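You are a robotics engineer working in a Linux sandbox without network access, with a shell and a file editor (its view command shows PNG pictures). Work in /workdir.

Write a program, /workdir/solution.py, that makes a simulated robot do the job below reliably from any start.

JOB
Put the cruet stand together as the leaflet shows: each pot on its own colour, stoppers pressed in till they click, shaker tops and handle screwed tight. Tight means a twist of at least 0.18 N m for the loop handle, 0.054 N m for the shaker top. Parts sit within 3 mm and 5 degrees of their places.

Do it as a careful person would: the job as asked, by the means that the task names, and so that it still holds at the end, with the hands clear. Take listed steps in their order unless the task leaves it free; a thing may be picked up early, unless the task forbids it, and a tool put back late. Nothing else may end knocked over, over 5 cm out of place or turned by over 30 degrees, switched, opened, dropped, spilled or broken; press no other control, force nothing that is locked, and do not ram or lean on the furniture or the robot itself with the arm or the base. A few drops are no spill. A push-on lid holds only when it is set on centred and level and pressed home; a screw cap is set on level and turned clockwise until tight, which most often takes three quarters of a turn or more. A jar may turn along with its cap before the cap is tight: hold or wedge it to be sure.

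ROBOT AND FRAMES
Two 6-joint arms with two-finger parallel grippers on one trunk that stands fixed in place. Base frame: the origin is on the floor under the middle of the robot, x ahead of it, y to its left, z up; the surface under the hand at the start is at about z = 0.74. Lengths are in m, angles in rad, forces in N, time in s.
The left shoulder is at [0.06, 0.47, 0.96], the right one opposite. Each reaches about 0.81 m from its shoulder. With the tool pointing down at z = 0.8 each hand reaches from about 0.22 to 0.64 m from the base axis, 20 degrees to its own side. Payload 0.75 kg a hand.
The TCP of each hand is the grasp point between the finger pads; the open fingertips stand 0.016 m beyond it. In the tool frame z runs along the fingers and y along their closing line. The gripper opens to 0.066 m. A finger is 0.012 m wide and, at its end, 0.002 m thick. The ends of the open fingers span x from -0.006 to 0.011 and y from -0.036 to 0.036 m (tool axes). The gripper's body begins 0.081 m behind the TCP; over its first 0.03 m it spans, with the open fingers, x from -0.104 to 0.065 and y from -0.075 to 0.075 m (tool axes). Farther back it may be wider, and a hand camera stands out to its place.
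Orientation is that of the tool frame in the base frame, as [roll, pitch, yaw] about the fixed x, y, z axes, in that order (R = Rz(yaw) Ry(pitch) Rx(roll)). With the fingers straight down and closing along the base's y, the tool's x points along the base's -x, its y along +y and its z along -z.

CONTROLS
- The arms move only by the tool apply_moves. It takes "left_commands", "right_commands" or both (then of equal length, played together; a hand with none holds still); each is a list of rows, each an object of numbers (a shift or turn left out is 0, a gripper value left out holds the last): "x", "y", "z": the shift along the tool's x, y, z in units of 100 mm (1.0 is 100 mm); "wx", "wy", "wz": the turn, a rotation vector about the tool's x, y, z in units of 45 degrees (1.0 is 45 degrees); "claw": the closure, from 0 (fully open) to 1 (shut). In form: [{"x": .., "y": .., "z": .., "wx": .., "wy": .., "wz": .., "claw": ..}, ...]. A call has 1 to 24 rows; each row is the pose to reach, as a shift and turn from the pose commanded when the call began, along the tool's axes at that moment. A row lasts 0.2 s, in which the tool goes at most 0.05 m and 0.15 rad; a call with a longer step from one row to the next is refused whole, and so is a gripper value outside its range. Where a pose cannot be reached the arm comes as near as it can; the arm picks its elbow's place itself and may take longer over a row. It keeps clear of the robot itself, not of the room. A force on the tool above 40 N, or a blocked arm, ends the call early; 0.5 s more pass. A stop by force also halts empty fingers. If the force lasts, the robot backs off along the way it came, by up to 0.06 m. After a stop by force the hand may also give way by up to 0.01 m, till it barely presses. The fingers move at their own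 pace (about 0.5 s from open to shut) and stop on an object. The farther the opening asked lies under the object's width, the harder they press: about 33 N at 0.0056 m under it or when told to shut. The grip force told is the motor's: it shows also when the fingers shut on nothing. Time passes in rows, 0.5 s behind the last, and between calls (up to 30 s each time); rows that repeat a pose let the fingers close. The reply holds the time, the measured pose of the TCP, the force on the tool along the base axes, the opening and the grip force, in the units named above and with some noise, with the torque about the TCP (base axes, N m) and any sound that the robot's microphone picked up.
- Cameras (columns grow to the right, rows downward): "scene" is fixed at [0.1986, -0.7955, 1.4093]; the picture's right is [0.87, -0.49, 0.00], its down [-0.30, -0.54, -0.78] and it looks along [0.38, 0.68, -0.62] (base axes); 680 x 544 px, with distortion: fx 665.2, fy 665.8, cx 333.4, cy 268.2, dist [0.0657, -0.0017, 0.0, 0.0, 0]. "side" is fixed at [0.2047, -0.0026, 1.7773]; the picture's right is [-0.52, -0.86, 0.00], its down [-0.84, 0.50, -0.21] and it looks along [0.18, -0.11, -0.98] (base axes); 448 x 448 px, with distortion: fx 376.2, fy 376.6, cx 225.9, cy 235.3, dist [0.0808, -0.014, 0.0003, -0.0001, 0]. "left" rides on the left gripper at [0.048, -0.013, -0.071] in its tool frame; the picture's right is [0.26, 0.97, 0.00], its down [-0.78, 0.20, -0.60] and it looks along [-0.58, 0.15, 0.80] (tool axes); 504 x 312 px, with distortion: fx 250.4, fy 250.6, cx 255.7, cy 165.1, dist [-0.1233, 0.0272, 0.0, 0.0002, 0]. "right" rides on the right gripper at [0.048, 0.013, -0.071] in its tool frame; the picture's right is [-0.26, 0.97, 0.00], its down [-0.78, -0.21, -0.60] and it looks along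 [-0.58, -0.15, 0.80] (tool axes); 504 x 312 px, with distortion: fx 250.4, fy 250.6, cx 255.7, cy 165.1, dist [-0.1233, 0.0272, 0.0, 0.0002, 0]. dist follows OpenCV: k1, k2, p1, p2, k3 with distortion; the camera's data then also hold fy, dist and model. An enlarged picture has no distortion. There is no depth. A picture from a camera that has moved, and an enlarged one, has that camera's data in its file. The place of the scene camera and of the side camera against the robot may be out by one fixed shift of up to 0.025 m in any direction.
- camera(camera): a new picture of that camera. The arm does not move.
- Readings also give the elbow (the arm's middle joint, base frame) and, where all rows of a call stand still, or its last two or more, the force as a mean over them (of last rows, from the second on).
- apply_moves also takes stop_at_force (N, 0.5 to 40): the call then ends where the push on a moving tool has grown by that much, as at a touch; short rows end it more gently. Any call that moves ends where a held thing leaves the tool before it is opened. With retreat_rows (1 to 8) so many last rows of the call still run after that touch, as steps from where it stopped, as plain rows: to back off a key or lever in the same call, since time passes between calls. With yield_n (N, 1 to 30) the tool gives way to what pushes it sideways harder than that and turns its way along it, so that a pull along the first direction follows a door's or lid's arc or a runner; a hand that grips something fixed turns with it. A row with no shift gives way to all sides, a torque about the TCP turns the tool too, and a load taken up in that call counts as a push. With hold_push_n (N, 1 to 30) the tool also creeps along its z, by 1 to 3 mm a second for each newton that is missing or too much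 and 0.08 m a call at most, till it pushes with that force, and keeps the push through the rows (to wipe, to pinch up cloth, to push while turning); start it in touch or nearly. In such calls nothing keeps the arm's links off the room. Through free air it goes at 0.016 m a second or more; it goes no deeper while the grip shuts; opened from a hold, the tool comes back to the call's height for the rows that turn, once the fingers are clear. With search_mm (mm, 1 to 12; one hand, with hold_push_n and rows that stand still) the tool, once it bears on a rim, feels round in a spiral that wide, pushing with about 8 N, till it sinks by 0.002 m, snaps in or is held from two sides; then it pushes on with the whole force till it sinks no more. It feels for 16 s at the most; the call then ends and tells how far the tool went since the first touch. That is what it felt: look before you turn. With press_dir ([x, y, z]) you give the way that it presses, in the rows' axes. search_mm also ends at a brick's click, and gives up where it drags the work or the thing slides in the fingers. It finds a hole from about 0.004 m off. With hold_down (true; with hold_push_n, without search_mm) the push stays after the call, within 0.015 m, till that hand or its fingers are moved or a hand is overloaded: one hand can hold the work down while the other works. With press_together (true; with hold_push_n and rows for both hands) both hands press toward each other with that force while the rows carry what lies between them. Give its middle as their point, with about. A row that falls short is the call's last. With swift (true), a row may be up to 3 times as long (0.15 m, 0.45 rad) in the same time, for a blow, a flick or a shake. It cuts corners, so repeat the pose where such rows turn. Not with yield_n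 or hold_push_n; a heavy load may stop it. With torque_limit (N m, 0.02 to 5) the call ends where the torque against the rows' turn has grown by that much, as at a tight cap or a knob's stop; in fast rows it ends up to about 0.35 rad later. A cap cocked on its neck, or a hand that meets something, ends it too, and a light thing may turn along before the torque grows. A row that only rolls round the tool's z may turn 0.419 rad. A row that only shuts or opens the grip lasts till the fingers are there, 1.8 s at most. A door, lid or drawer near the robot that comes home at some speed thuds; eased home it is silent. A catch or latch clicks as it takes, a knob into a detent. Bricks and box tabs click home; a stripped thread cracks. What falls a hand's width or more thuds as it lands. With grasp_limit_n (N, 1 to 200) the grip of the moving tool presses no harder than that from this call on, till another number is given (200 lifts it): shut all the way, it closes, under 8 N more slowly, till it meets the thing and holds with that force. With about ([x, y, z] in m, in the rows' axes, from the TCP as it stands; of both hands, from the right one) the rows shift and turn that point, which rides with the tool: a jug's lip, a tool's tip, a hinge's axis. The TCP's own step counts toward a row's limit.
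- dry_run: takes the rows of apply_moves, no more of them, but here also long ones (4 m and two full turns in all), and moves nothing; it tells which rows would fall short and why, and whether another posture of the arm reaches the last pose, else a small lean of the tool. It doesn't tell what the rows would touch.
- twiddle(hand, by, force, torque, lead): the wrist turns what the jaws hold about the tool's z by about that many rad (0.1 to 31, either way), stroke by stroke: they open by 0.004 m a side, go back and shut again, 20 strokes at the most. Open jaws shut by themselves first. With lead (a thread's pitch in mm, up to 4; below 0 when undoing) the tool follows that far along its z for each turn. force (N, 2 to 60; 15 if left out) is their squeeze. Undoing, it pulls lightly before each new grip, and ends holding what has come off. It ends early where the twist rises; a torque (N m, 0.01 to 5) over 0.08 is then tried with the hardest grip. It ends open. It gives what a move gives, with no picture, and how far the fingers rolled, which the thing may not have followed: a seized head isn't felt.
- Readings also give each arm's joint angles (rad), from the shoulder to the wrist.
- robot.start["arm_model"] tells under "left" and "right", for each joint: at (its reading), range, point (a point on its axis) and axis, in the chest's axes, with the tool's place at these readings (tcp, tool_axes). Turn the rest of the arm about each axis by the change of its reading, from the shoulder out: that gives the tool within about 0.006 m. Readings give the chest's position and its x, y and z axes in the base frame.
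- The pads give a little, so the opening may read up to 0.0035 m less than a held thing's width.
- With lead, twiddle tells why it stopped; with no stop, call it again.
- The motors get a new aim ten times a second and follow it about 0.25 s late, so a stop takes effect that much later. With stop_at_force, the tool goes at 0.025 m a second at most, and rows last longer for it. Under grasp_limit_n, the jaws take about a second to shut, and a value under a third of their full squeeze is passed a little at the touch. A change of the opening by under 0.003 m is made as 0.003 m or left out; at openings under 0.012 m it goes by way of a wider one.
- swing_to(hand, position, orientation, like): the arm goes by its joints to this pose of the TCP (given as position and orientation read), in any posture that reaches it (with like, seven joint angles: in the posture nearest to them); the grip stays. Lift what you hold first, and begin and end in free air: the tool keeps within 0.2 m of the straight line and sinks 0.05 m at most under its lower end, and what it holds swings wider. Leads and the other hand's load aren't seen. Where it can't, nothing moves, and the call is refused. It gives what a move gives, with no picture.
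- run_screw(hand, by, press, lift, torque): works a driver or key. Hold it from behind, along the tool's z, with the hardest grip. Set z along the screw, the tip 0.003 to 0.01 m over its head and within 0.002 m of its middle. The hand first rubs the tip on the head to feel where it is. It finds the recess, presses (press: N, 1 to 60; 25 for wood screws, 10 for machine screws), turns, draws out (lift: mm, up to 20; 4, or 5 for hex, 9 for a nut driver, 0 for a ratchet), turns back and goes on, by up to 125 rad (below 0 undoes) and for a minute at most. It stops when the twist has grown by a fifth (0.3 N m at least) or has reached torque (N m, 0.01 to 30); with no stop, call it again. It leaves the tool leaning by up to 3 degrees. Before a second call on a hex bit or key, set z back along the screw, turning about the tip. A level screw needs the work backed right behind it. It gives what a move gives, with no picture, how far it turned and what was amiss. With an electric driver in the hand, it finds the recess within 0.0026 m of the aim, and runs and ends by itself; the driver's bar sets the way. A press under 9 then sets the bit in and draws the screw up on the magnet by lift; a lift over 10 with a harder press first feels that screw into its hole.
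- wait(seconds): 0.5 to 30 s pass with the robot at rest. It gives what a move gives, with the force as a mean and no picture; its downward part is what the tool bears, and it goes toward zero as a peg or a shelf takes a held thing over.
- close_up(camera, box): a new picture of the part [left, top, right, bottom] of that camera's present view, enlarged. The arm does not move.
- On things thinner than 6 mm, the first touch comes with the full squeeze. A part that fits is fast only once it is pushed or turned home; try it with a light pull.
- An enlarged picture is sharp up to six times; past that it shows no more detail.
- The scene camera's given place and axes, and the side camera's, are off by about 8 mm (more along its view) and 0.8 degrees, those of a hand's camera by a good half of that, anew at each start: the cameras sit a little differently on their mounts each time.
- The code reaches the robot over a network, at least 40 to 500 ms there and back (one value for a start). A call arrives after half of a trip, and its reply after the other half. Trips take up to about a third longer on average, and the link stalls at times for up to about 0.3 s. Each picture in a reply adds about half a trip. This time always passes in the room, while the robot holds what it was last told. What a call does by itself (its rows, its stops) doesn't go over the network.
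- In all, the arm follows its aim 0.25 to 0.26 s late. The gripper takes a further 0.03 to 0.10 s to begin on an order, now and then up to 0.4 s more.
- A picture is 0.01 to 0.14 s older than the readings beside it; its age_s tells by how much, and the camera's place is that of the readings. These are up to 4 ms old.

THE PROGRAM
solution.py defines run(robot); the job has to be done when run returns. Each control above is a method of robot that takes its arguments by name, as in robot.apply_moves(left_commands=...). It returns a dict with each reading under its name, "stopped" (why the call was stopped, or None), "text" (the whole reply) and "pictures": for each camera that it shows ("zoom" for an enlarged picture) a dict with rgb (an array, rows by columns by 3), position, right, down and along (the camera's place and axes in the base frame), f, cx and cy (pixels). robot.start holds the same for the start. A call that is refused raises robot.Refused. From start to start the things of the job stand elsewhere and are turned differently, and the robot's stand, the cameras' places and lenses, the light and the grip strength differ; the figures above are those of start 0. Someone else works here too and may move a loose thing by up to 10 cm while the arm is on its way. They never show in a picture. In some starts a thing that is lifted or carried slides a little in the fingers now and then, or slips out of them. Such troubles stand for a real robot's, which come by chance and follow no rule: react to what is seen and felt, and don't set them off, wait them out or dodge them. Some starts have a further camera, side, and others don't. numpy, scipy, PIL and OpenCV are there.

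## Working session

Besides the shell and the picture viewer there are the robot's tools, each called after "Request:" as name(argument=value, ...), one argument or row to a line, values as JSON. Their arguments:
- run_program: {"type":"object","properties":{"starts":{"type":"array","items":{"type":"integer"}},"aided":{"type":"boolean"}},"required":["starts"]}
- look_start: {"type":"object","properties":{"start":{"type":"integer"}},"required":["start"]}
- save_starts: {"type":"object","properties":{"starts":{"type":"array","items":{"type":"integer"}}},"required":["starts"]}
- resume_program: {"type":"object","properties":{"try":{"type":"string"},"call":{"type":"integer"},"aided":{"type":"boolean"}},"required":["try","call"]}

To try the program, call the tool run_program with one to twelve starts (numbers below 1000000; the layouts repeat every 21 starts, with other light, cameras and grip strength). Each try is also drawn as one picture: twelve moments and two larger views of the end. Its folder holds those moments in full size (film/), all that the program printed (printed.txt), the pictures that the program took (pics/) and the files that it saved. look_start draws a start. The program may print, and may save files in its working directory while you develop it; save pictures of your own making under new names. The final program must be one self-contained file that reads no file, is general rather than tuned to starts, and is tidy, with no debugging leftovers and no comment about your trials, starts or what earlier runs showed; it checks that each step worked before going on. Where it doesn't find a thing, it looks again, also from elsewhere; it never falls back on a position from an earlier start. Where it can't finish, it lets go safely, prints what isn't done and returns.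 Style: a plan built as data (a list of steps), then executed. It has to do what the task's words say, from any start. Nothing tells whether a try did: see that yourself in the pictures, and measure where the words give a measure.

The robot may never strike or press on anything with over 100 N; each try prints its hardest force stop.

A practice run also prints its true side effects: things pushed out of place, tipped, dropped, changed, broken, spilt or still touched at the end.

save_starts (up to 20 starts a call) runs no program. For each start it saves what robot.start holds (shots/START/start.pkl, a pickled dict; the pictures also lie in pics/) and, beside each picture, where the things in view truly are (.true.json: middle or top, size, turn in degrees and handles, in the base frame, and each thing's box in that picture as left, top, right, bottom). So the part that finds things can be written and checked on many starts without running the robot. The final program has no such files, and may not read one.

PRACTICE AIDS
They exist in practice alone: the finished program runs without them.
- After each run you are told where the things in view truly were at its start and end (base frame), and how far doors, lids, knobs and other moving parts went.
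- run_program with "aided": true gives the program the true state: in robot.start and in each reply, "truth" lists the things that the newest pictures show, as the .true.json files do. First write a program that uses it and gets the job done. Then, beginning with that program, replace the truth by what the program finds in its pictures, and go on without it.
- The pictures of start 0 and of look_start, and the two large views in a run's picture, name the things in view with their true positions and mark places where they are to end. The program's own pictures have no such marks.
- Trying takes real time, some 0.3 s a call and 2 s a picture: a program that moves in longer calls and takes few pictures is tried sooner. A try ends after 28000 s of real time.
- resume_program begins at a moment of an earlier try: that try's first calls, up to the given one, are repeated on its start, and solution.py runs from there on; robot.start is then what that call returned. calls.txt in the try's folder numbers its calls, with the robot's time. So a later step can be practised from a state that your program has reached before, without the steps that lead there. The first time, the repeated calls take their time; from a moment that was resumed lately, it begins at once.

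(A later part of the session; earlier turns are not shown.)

Request:
run_program(
  starts=[21,22,23,24,25,26,27,28,29,30,31],
  aided=true,
)

```text
start 21: the program ran to its end; ended at 151 s after 115 calls; force stops 0; side effects: none; picture: runs/009_start21/film.png
truly, at the start (base frame, m): cruet base middle [0.631, -0.092, 0.777], turned 91.0 degrees; spacer collar middle [0.356, -0.363, 0.755], turned -88.0 degrees; ring gallery middle [0.549, 0.096, 0.75], turned 93.0 degrees; oil cruet middle [0.598, -0.263, 0.794], turned -116.0 degrees; vinegar cruet middle [0.577, -0.342, 0.794], turned -126.0 degrees; sauce cruet middle [0.711, -0.421, 0.794], turned -6.0 degrees; salt shaker middle [0.634, -0.421, 0.77], turned 70.0 degrees; mustard crock middle [0.494, -0.359, 0.766], turned -59.0 degrees; mustard liner middle [0.421, -0.42, 0.765], turned 39.0 degrees; mustard lid middle [0.528, -0.423, 0.753], turned -69.0 degrees; pepper shaker middle [0.691, -0.294, 0.77], turned 60.0 degrees; loop handle middle [0.306, -0.06, 0.747], turned 34.0 degrees; oil stopper middle [0.364, 0.24, 0.75], turned 133.0 degrees; vinegar stopper middle [0.291, 0.032, 0.75], turned -155.0 degrees; sauce stopper middle [0.307, 0.184, 0.75], turned -41.0 degrees; shaker top middle [0.443, -0.28, 0.75], turned 12.0 degrees
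truly, at the end (base frame, m): cruet base middle [0.631, -0.092, 0.777], turned 91.0 degrees; spacer collar middle [0.356, -0.363, 0.755], turned -88.0 degrees; ring gallery middle [0.549, 0.096, 0.75], turned 93.0 degrees; oil cruet middle [0.598, -0.263, 0.794], turned -116.0 degrees; vinegar cruet middle [0.577, -0.342, 0.794], turned -126.0 degrees; sauce cruet middle [0.711, -0.421, 0.794], turned -6.0 degrees; salt shaker middle [0.634, -0.421, 0.77], turned 70.0 degrees; mustard crock middle [0.494, -0.359, 0.766], turned -59.0 degrees; mustard liner middle [0.421, -0.42, 0.765], turned 39.0 degrees; mustard lid middle [0.528, -0.423, 0.753], turned -69.0 degrees; pepper shaker middle [0.691, -0.294, 0.77], turned 60.0 degrees; loop handle middle [0.306, -0.06, 0.747], turned 34.0 degrees; oil stopper middle [0.364, 0.24, 0.75], turned 133.0 degrees; vinegar stopper middle [0.291, 0.032, 0.75], turned -155.0 degrees; sauce stopper middle [0.307, 0.184, 0.75], turned -41.0 degrees; shaker top middle [0.443, -0.28, 0.75], turned 12.0 degrees
left 354
right 1208

start 22: the program ran to its end; ended at 141 s after 114 calls; force stops 0; side effects: none; picture: runs/009_start22/film.png
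truly, at the start (base frame, m): cruet base middle [0.552, -0.024, 0.777], turned -75.0 degrees; spacer collar middle [0.455, 0.113, 0.755], turned -2.0 degrees; ring gallery middle [0.659, 0.179, 0.75], turned -90.0 degrees; oil cruet middle [0.499, -0.181, 0.794], turned 132.0 degrees; vinegar cruet middle [0.605, -0.198, 0.794], turned 43.0 degrees; sauce cruet middle [0.53, -0.259, 0.794], turned 140.0 degrees; salt shaker middle [0.401, -0.268, 0.77], turned 61.0 degrees; mustard crock middle [0.412, -0.132, 0.766], turned -5.0 degrees; mustard liner middle [0.351, -0.202, 0.765], turned 72.0 degrees; mustard lid middle [0.484, -0.336, 0.753], turned 170.0 degrees; pepper shaker middle [0.637, -0.286, 0.77], turned 17.0 degrees; loop handle middle [0.356, 0.114, 0.75], turned 6.0 degrees; oil stopper middle [0.441, 0.23, 0.75], turned -157.0 degrees; vinegar stopper middle [0.306, 0.086, 0.75], turned -111.0 degrees; sauce stopper middle [0.54, 0.257, 0.75], turned -13.0 degrees; shaker top middle [0.357, -0.121, 0.75], turned 92.0 degrees
truly, at the end (base frame, m): cruet base middle [0.552, -0.024, 0.777], turned -75.0 degrees; spacer collar middle [0.455, 0.113, 0.755], turned -2.0 degrees; ring gallery middle [0.659, 0.179, 0.75], turned -90.0 degrees; oil cruet middle [0.499, -0.181, 0.794], turned 132.0 degrees; vinegar cruet middle [0.605, -0.198, 0.794], turned 43.0 degrees; sauce cruet middle [0.53, -0.259, 0.794], turned 140.0 degrees; salt shaker middle [0.401, -0.268, 0.77], turned 61.0 degrees; mustard crock middle [0.412, -0.132, 0.766], turned -5.0 degrees; mustard liner middle [0.351, -0.202, 0.765], turned 72.0 degrees; mustard lid middle [0.484, -0.336, 0.753], turned 170.0 degrees; pepper shaker middle [0.637, -0.286, 0.77], turned 17.0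 degrees; loop handle middle [0.356, 0.114, 0.75], turned 6.0 degrees; oil stopper middle [0.441, 0.23, 0.75], turned -157.0 degrees; vinegar stopper middle [0.306, 0.086, 0.75], turned -111.0 degrees; sauce stopper middle [0.54, 0.257, 0.75], turned -13.0 degrees; shaker top middle [0.357, -0.121, 0.75], turned 92.0 degrees
left 988
right 1264

start 23: the program ran to its end; ended at 124 s after 114 calls; force stops 0; side effects: none; picture: runs/009_start23/film.png
truly, at the start (base frame, m): cruet base middle [0.501, -0.085, 0.777], turned -93.0 degrees; spacer collar middle [0.619, -0.178, 0.755], turned -107.0 degrees; ring gallery middle [0.535, 0.129, 0.75], turned 174.0 degrees; oil cruet middle [0.493, -0.32, 0.794], turned -18.0 degrees; vinegar cruet middle [0.683, -0.336, 0.794], turned -31.0 degrees; sauce cruet middle [0.42, -0.324, 0.794], turned 80.0 degrees; salt shaker middle [0.627, -0.082, 0.77], turned -10.0 degrees; mustard crock middle [0.372, -0.169, 0.766], turned -157.0 degrees; mustard liner middle [0.347, -0.29, 0.765], turned -1.0 degrees; mustard lid middle [0.279, -0.231, 0.753], turned 145.0 degrees; pepper shaker middle [0.589, -0.305, 0.77], turned -82.0 degrees; loop handle middle [0.316, 0.266, 0.748], turned 128.0 degrees; oil stopper middle [0.302, 0.008, 0.75], turned -156.0 degrees; vinegar stopper middle [0.435, 0.096, 0.75], turned -20.0 degrees; sauce stopper middle [0.396, 0.033, 0.756], turned -1.0 degrees; shaker top middle [0.279, 0.187, 0.75], turned 40.0 degrees
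truly, at the end (base frame, m): cruet base middle [0.501, -0.085, 0.777], turned -93.0 degrees; spacer collar middle [0.619, -0.178, 0.755], turned -107.0 degrees; ring gallery middle [0.535, 0.129, 0.75], turned 174.0 degrees; oil cruet middle [0.493, -0.32, 0.794], turned -18.0 degrees; vinegar cruet middle [0.683, -0.336, 0.794], turned -31.0 degrees; sauce cruet middle [0.42, -0.324, 0.794], turned 80.0 degrees; salt shaker middle [0.627, -0.082, 0.77], turned -10.0 degrees; mustard crock middle [0.372, -0.169, 0.766], turned -157.0 degrees; mustard liner middle [0.347, -0.29, 0.765], turned -1.0 degrees; mustard lid middle [0.279, -0.231, 0.753], turned 145.0 degrees; pepper shaker middle [0.589, -0.305, 0.77], turned -82.0 degrees; loop handle middle [0.316, 0.266, 0.748], turned 128.0 degrees; oil stopper middle [0.302, 0.008, 0.75], turned -156.0 degrees; vinegar stopper middle [0.435, 0.096, 0.75], turned -20.0 degrees; sauce stopper middle [0.396, 0.033, 0.756], turned -1.0 degrees; shaker top middle [0.279, 0.187, 0.75], turned 40.0 degrees
left 852
right 1757

start 24: the program ran to its end; ended at 165 s after 114 calls; force stops 0; side effects: none; picture: runs/009_start24/film.png
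truly, at the start (base frame, m): cruet base middle [0.49, 0.066, 0.777], turned -99.0 degrees; spacer collar middle [0.526, -0.178, 0.755], turned -89.0 degrees; ring gallery middle [0.58, 0.268, 0.75], turned -89.0 degrees; oil cruet middle [0.287, -0.239, 0.794], turned -53.0 degrees; vinegar cruet middle [0.628, -0.183, 0.794], turned -138.0 degrees; sauce cruet middle [0.407, -0.257, 0.794], turned 164.0 degrees; salt shaker middle [0.301, -0.093, 0.77], turned -175.0 degrees; mustard crock middle [0.286, -0.169, 0.766], turned -2.0 degrees; mustard liner middle [0.276, 0.118, 0.765], turned -64.0 degrees; mustard lid middle [0.366, -0.142, 0.753], turned -126.0 degrees; pepper shaker middle [0.605, -0.114, 0.77], turned -15.0 degrees; loop handle middle [0.395, 0.348, 0.748], turned 57.0 degrees; oil stopper middle [0.334, 0.336, 0.75], turned 92.0 degrees; vinegar stopper middle [0.388, 0.293, 0.75], turned 152.0 degrees; sauce stopper middle [0.439, -0.11, 0.75], turned -152.0 degrees; shaker top middle [0.287, 0.049, 0.75], turned -76.0 degrees
truly, at the end (base frame, m): cruet base middle [0.49, 0.066, 0.777], turned -99.0 degrees; spacer collar middle [0.526, -0.178, 0.755], turned -89.0 degrees; ring gallery middle [0.58, 0.268, 0.75], turned -89.0 degrees; oil cruet middle [0.287, -0.239, 0.794], turned -53.0 degrees; vinegar cruet middle [0.628, -0.183, 0.794], turned -138.0 degrees; sauce cruet middle [0.407, -0.257, 0.794], turned 164.0 degrees; salt shaker middle [0.301, -0.093, 0.77], turned -175.0 degrees; mustard crock middle [0.286, -0.169, 0.766], turned -2.0 degrees; mustard liner middle [0.276, 0.118, 0.765], turned -64.0 degrees; mustard lid middle [0.366, -0.142, 0.753], turned -126.0 degrees; pepper shaker middle [0.605, -0.114, 0.77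], turned -15.0 degrees; loop handle middle [0.395, 0.348, 0.748], turned 57.0 degrees; oil stopper middle [0.334, 0.336, 0.75], turned 92.0 degrees; vinegar stopper middle [0.388, 0.293, 0.75], turned 152.0 degrees; sauce stopper middle [0.439, -0.11, 0.75], turned -152.0 degrees; shaker top middle [0.287, 0.049, 0.75], turned -76.0 degrees
left 1710
right 983

start 25: the program ran to its end; ended at 171 s after 114 calls; force stops 0; side effects: none; picture: runs/009_start25/film.png
truly, at the start (base frame, m): cruet base middle [0.54, -0.02, 0.777], turned -90.0 degrees; spacer collar middle [0.35, 0.023, 0.755], turned -80.0 degrees; ring gallery middle [0.602, 0.173, 0.75], turned -98.0 degrees; oil cruet middle [0.663, -0.164, 0.794], turned -128.0 degrees; vinegar cruet middle [0.335, -0.297, 0.794], turned -102.0 degrees; sauce cruet middle [0.679, -0.077, 0.794], turned -72.0 degrees; salt shaker middle [0.428, -0.323, 0.77], turned -175.0 degrees; mustard crock middle [0.396, -0.245, 0.766], turned -74.0 degrees; mustard liner middle [0.586, -0.312, 0.765], turned -13.0 degrees; mustard lid middle [0.593, -0.23, 0.753], turned 19.0 degrees; pepper shaker middle [0.67, -0.27, 0.77], turned 88.0 degrees; loop handle middle [0.319, 0.207, 0.753], turned -6.0 degrees; oil stopper middle [0.529, 0.289, 0.75], turned -73.0 degrees; vinegar stopper middle [0.48, -0.161, 0.75], turned -163.0 degrees; sauce stopper middle [0.314, -0.133, 0.75], turned -8.0 degrees; shaker top middle [0.413, -0.088, 0.75], turned -138.0 degrees
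truly, at the end (base frame, m): cruet base middle [0.54, -0.02, 0.777], turned -90.0 degrees; spacer collar middle [0.35, 0.023, 0.755], turned -80.0 degrees; ring gallery middle [0.602, 0.173, 0.75], turned -98.0 degrees; oil cruet middle [0.663, -0.164, 0.794], turned -128.0 degrees; vinegar cruet middle [0.335, -0.297, 0.794], turned -102.0 degrees; sauce cruet middle [0.679, -0.077, 0.794], turned -72.0 degrees; salt shaker middle [0.428, -0.323, 0.77], turned -175.0 degrees; mustard crock middle [0.396, -0.245, 0.766], turned -74.0 degrees; mustard liner middle [0.586, -0.312, 0.765], turned -13.0 degrees; mustard lid middle [0.593, -0.23, 0.753], turned 19.0 degrees; pepper shaker middle [0.67, -0.27, 0.77], turned 88.0 degrees; loop handle middle [0.319, 0.207, 0.753], turned -6.0 degrees; oil stopper middle [0.529, 0.289, 0.75], turned -73.0 degrees; vinegar stopper middle [0.48, -0.161, 0.75], turned -163.0 degrees; sauce stopper middle [0.314, -0.133, 0.75], turned -8.0 degrees; shaker top middle [0.413, -0.088, 0.75], turned -138.0 degrees
left 1062
right 1293

start 26: the program ran to its end; ended at 138 s after 113 calls; force stops 0; side effects: none; picture: runs/009_start26/film.png
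truly, at the start (base frame, m): cruet base middle [0.494, 0.034, 0.777], turned -91.0 degrees; spacer collar middle [0.306, 0.084, 0.755], turned 179.0 degrees; ring gallery middle [0.587, 0.26, 0.75], turned -102.0 degrees; oil cruet middle [0.641, -0.108, 0.794], turned 158.0 degrees; vinegar cruet middle [0.564, -0.142, 0.794], turned -77.0 degrees; sauce cruet middle [0.647, -0.191, 0.794], turned 19.0 degrees; salt shaker middle [0.642, 0.084, 0.77], turned -63.0 degrees; mustard crock middle [0.509, -0.244, 0.766], turned 58.0 degrees; mustard liner middle [0.467, -0.158, 0.765], turned -109.0 degrees; mustard lid middle [0.407, -0.27, 0.753], turned -159.0 degrees; pepper shaker middle [0.408, -0.202, 0.77], turned 170.0 degrees; loop handle middle [0.35, 0.04, 0.748], turned -56.0 degrees; oil stopper middle [0.451, 0.313, 0.75], turned -91.0 degrees; vinegar stopper middle [0.432, 0.248, 0.75], turned -94.0 degrees; sauce stopper middle [0.312, -0.201, 0.75], turned 123.0 degrees; shaker top middle [0.318, -0.284, 0.75], turned 54.0 degrees
truly, at the end (base frame, m): cruet base middle [0.494, 0.034, 0.777], turned -91.0 degrees; spacer collar middle [0.306, 0.084, 0.755], turned 179.0 degrees; ring gallery middle [0.587, 0.26, 0.75], turned -102.0 degrees; oil cruet middle [0.641, -0.108, 0.794], turned 158.0 degrees; vinegar cruet middle [0.564, -0.142, 0.794], turned -77.0 degrees; sauce cruet middle [0.647, -0.191, 0.794], turned 19.0 degrees; salt shaker middle [0.642, 0.084, 0.77], turned -63.0 degrees; mustard crock middle [0.509, -0.244, 0.766], turned 58.0 degrees; mustard liner middle [0.467, -0.158, 0.765], turned -109.0 degrees; mustard lid middle [0.407, -0.27, 0.753], turned -159.0 degrees; pepper shaker middle [0.408, -0.202, 0.77], turned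 170.0 degrees; loop handle middle [0.35, 0.04, 0.748], turned -56.0 degrees; oil stopper middle [0.451, 0.313, 0.75], turned -91.0 degrees; vinegar stopper middle [0.432, 0.248, 0.75], turned -94.0 degrees; sauce stopper middle [0.312, -0.201, 0.75], turned 123.0 degrees; shaker top middle [0.318, -0.284, 0.75], turned 54.0 degrees
left 1580
right 1159

start 27: the program ran to its end; ended at 135 s after 114 calls; force stops 0; side effects: none; picture: runs/009_start27/film.png
truly, at the start (base frame, m): cruet base middle [0.54, 0.08, 0.777], turned -90.0 degrees; spacer collar middle [0.658, 0.047, 0.755], turned 9.0 degrees; ring gallery middle [0.637, 0.268, 0.75], turned 93.0 degrees; oil cruet middle [0.611, -0.159, 0.794], turned -176.0 degrees; vinegar cruet middle [0.609, -0.228, 0.794], turned 124.0 degrees; sauce cruet middle [0.603, -0.072, 0.794], turned -95.0 degrees; salt shaker middle [0.311, 0.002, 0.77], turned 71.0 degrees; mustard crock middle [0.43, -0.079, 0.766], turned -131.0 degrees; mustard liner middle [0.516, -0.051, 0.765], turned 43.0 degrees; mustard lid middle [0.497, -0.233, 0.753], turned 95.0 degrees; pepper shaker middle [0.52, -0.162, 0.77], turned 17.0 degrees; loop handle middle [0.44, 0.313, 0.756], turned 107.0 degrees; oil stopper middle [0.333, 0.194, 0.75], turned 130.0 degrees; vinegar stopper middle [0.412, 0.029, 0.75], turned -160.0 degrees; sauce stopper middle [0.319, 0.067, 0.75], turned -147.0 degrees; shaker top middle [0.303, 0.133, 0.75], turned -40.0 degrees
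truly, at the end (base frame, m): cruet base middle [0.54, 0.08, 0.777], turned -90.0 degrees; spacer collar middle [0.658, 0.047, 0.755], turned 9.0 degrees; ring gallery middle [0.637, 0.268, 0.75], turned 93.0 degrees; oil cruet middle [0.611, -0.159, 0.794], turned -176.0 degrees; vinegar cruet middle [0.609, -0.228, 0.794], turned 124.0 degrees; sauce cruet middle [0.603, -0.072, 0.794], turned -95.0 degrees; salt shaker middle [0.311, 0.002, 0.77], turned 71.0 degrees; mustard crock middle [0.43, -0.079, 0.766], turned -131.0 degrees; mustard liner middle [0.516, -0.051, 0.765], turned 43.0 degrees; mustard lid middle [0.497, -0.233, 0.753], turned 95.0 degrees; pepper shaker middle [0.52, -0.162, 0.77], turned 17.0 degrees; loop handle middle [0.44, 0.313, 0.756], turned 107.0 degrees; oil stopper middle [0.333, 0.194, 0.75], turned 130.0 degrees; vinegar stopper middle [0.412, 0.029, 0.75], turned -160.0 degrees; sauce stopper middle [0.319, 0.067, 0.75], turned -147.0 degrees; shaker top middle [0.303, 0.133, 0.75], turned -40.0 degrees
left 1646
right 733

start 28: the program ran to its end; ended at 148 s after 114 calls; force stops 0; side effects: none; picture: runs/009_start28/film.png
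truly, at the start (base frame, m): cruet base middle [0.54, -0.02, 0.777], turned -90.0 degrees; spacer collar middle [0.438, -0.178, 0.755], turned -127.0 degrees; ring gallery middle [0.631, 0.197, 0.75], turned 2.0 degrees; oil cruet middle [0.598, -0.227, 0.794], turned -52.0 degrees; vinegar cruet middle [0.445, -0.268, 0.794], turned 70.0 degrees; sauce cruet middle [0.689, -0.104, 0.794], turned -125.0 degrees; salt shaker middle [0.337, -0.149, 0.77], turned 64.0 degrees; mustard crock middle [0.343, -0.229, 0.766], turned 112.0 degrees; mustard liner middle [0.585, -0.154, 0.765], turned -89.0 degrees; mustard lid middle [0.651, -0.324, 0.753], turned 68.0 degrees; pepper shaker middle [0.352, -0.31, 0.77], turned -172.0 degrees; loop handle middle [0.442, 0.168, 0.753], turned 126.0 degrees; oil stopper middle [0.36, -0.017, 0.75], turned 169.0 degrees; vinegar stopper middle [0.315, 0.0, 0.75], turned -172.0 degrees; sauce stopper middle [0.497, 0.272, 0.75], turned -127.0 degrees; shaker top middle [0.314, 0.194, 0.75], turned -37.0 degrees
truly, at the end (base frame, m): cruet base middle [0.54, -0.02, 0.777], turned -90.0 degrees; spacer collar middle [0.438, -0.178, 0.755], turned -127.0 degrees; ring gallery middle [0.631, 0.197, 0.75], turned 2.0 degrees; oil cruet middle [0.598, -0.227, 0.794], turned -52.0 degrees; vinegar cruet middle [0.445, -0.268, 0.794], turned 70.0 degrees; sauce cruet middle [0.689, -0.104, 0.794], turned -125.0 degrees; salt shaker middle [0.337, -0.149, 0.77], turned 64.0 degrees; mustard crock middle [0.343, -0.229, 0.766], turned 112.0 degrees; mustard liner middle [0.585, -0.154, 0.765], turned -89.0 degrees; mustard lid middle [0.651, -0.324, 0.753], turned 68.0 degrees; pepper shaker middle [0.352, -0.31, 0.77], turned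 -172.0 degrees; loop handle middle [0.442, 0.168, 0.753], turned 126.0 degrees; oil stopper middle [0.36, -0.017, 0.75], turned 169.0 degrees; vinegar stopper middle [0.315, 0.0, 0.75], turned -172.0 degrees; sauce stopper middle [0.497, 0.272, 0.75], turned -127.0 degrees; shaker top middle [0.314, 0.194, 0.75], turned -37.0 degrees
left 1062
right 1293

start 29: the program ran to its end; ended at 132 s after 115 calls; force stops 0; side effects: none; picture: runs/009_start29/film.png
truly, at the start (base frame, m): cruet base middle [0.586, 0.0, 0.777], turned -21.0 degrees; spacer collar middle [0.397, -0.167, 0.755], turned -126.0 degrees; ring gallery middle [0.559, 0.221, 0.75], turned 1.0 degrees; oil cruet middle [0.354, -0.033, 0.794], turned -146.0 degrees; vinegar cruet middle [0.719, -0.308, 0.794], turned -65.0 degrees; sauce cruet middle [0.638, -0.158, 0.794], turned 10.0 degrees; salt shaker middle [0.474, -0.181, 0.77], turned 119.0 degrees; mustard crock middle [0.403, -0.229, 0.766], turned -36.0 degrees; mustard liner middle [0.329, -0.131, 0.765], turned 17.0 degrees; mustard lid middle [0.545, -0.314, 0.753], turned 125.0 degrees; pepper shaker middle [0.574, -0.197, 0.77], turned -26.0 degrees; loop handle middle [0.302, 0.111, 0.747], turned 138.0 degrees; oil stopper middle [0.396, 0.323, 0.75], turned 90.0 degrees; vinegar stopper middle [0.432, 0.321, 0.75], turned 153.0 degrees; sauce stopper middle [0.382, 0.064, 0.753], turned -125.0 degrees; shaker top middle [0.318, 0.192, 0.75], turned -53.0 degrees
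truly, at the end (base frame, m): cruet base middle [0.586, 0.0, 0.777], turned -21.0 degrees; spacer collar middle [0.397, -0.167, 0.755], turned -126.0 degrees; ring gallery middle [0.559, 0.221, 0.75], turned 1.0 degrees; oil cruet middle [0.354, -0.033, 0.794], turned -146.0 degrees; vinegar cruet middle [0.719, -0.308, 0.794], turned -65.0 degrees; sauce cruet middle [0.638, -0.158, 0.794], turned 10.0 degrees; salt shaker middle [0.474, -0.181, 0.77], turned 119.0 degrees; mustard crock middle [0.403, -0.229, 0.766], turned -36.0 degrees; mustard liner middle [0.329, -0.131, 0.765], turned 17.0 degrees; mustard lid middle [0.545, -0.314, 0.753], turned 125.0 degrees; pepper shaker middle [0.574, -0.197, 0.77], turned -26.0 degrees; loop handle middle [0.302, 0.111, 0.747], turned 138.0 degrees; oil stopper middle [0.396, 0.323, 0.75], turned 90.0 degrees; vinegar stopper middle [0.432, 0.321, 0.75], turned 153.0 degrees; sauce stopper middle [0.382, 0.064, 0.753], turned -125.0 degrees; shaker top middle [0.318, 0.192, 0.75], turned -53.0 degrees
left 980
right 970

start 30: the program ran to its end; ended at 131 s after 113 calls; force stops 0; side effects: none; picture: runs/009_start30/film.png
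truly, at the start (base frame, m): cruet base middle [0.624, 0.101, 0.777], turned 1.0 degrees; spacer collar middle [0.503, -0.175, 0.755], turned -135.0 degrees; ring gallery middle [0.598, 0.305, 0.75], turned 81.0 degrees; oil cruet middle [0.489, 0.117, 0.794], turned -53.0 degrees; vinegar cruet middle [0.381, -0.215, 0.794], turned 152.0 degrees; sauce cruet middle [0.398, -0.123, 0.794], turned -15.0 degrees; salt shaker middle [0.559, -0.137, 0.77], turned -137.0 degrees; mustard crock middle [0.533, -0.072, 0.766], turned 74.0 degrees; mustard liner middle [0.611, -0.059, 0.765], turned -154.0 degrees; mustard lid middle [0.408, -0.029, 0.753], turned -36.0 degrees; pepper shaker middle [0.679, -0.071, 0.77], turned -109.0 degrees; loop handle middle [0.391, 0.161, 0.755], turned 22.0 degrees; oil stopper middle [0.469, 0.024, 0.75], turned -149.0 degrees; vinegar stopper middle [0.382, 0.079, 0.75], turned 133.0 degrees; sauce stopper middle [0.391, 0.416, 0.75], turned -93.0 degrees; shaker top middle [0.33, 0.2, 0.75], turned -143.0 degrees
truly, at the end (base frame, m): cruet base middle [0.624, 0.101, 0.777], turned 1.0 degrees; spacer collar middle [0.503, -0.175, 0.755], turned -135.0 degrees; ring gallery middle [0.598, 0.305, 0.75], turned 81.0 degrees; oil cruet middle [0.489, 0.117, 0.794], turned -53.0 degrees; vinegar cruet middle [0.381, -0.215, 0.794], turned 152.0 degrees; sauce cruet middle [0.398, -0.123, 0.794], turned -15.0 degrees; salt shaker middle [0.559, -0.137, 0.77], turned -137.0 degrees; mustard crock middle [0.533, -0.072, 0.766], turned 74.0 degrees; mustard liner middle [0.611, -0.059, 0.765], turned -154.0 degrees; mustard lid middle [0.408, -0.029, 0.753], turned -36.0 degrees; pepper shaker middle [0.679, -0.071, 0.77],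 turned -109.0 degrees; loop handle middle [0.391, 0.161, 0.755], turned 22.0 degrees; oil stopper middle [0.469, 0.024, 0.75], turned -149.0 degrees; vinegar stopper middle [0.382, 0.079, 0.75], turned 133.0 degrees; sauce stopper middle [0.391, 0.416, 0.75], turned -93.0 degrees; shaker top middle [0.33, 0.2, 0.75], turned -143.0 degrees
left 1288
right 341

start 31: the program ran to its end; ended at 158 s after 115 calls; force stops 0; side effects: none; picture: runs/009_start31/film.png
truly, at the start (base frame, m): cruet base middle [0.48, -0.086, 0.777], turned -91.0 degrees; spacer collar middle [0.439, 0.182, 0.755], turned -123.0 degrees; ring gallery middle [0.581, 0.12, 0.75], turned -86.0 degrees; oil cruet middle [0.615, -0.04, 0.794], turned 62.0 degrees; vinegar cruet middle [0.628, -0.301, 0.794], turned -107.0 degrees; sauce cruet middle [0.686, -0.367, 0.794], turned 76.0 degrees; salt shaker middle [0.378, -0.324, 0.77], turned -164.0 degrees; mustard crock middle [0.341, -0.394, 0.766], turned -25.0 degrees; mustard liner middle [0.348, -0.109, 0.765], turned 20.0 degrees; mustard lid middle [0.638, -0.132, 0.753], turned -169.0 degrees; pepper shaker middle [0.485, -0.335, 0.77], turned 48.0 degrees; loop handle middle [0.329, 0.293, 0.748], turned 179.0 degrees; oil stopper middle [0.484, 0.233, 0.75], turned -100.0 degrees; vinegar stopper middle [0.292, 0.171, 0.75], turned 162.0 degrees; sauce stopper middle [0.366, -0.221, 0.75], turned 168.0 degrees; shaker top middle [0.441, -0.235, 0.75], turned 165.0 degrees
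truly, at the end (base frame, m): cruet base middle [0.48, -0.086, 0.777], turned -91.0 degrees; spacer collar middle [0.439, 0.182, 0.755], turned -123.0 degrees; ring gallery middle [0.581, 0.12, 0.75], turned -86.0 degrees; oil cruet middle [0.615, -0.04, 0.794], turned 62.0 degrees; vinegar cruet middle [0.628, -0.301, 0.794], turned -107.0 degrees; sauce cruet middle [0.686, -0.367, 0.794], turned 76.0 degrees; salt shaker middle [0.378, -0.324, 0.77], turned -164.0 degrees; mustard crock middle [0.341, -0.394, 0.766], turned -25.0 degrees; mustard liner middle [0.348, -0.109, 0.765], turned 20.0 degrees; mustard lid middle [0.638, -0.132, 0.753], turned -169.0 degrees; pepper shaker middle [0.485, -0.335, 0.77], turned 48.0 degrees; loop handle middle [0.329, 0.293, 0.748], turned 179.0 degrees; oil stopper middle [0.484, 0.233, 0.75], turned -100.0 degrees; vinegar stopper middle [0.292, 0.171, 0.75], turned 162.0 degrees; sauce stopper middle [0.366, -0.221, 0.75], turned 168.0 degrees; shaker top middle [0.441, -0.235, 0.75], turned 165.0 degrees
left 897
right 1789
```

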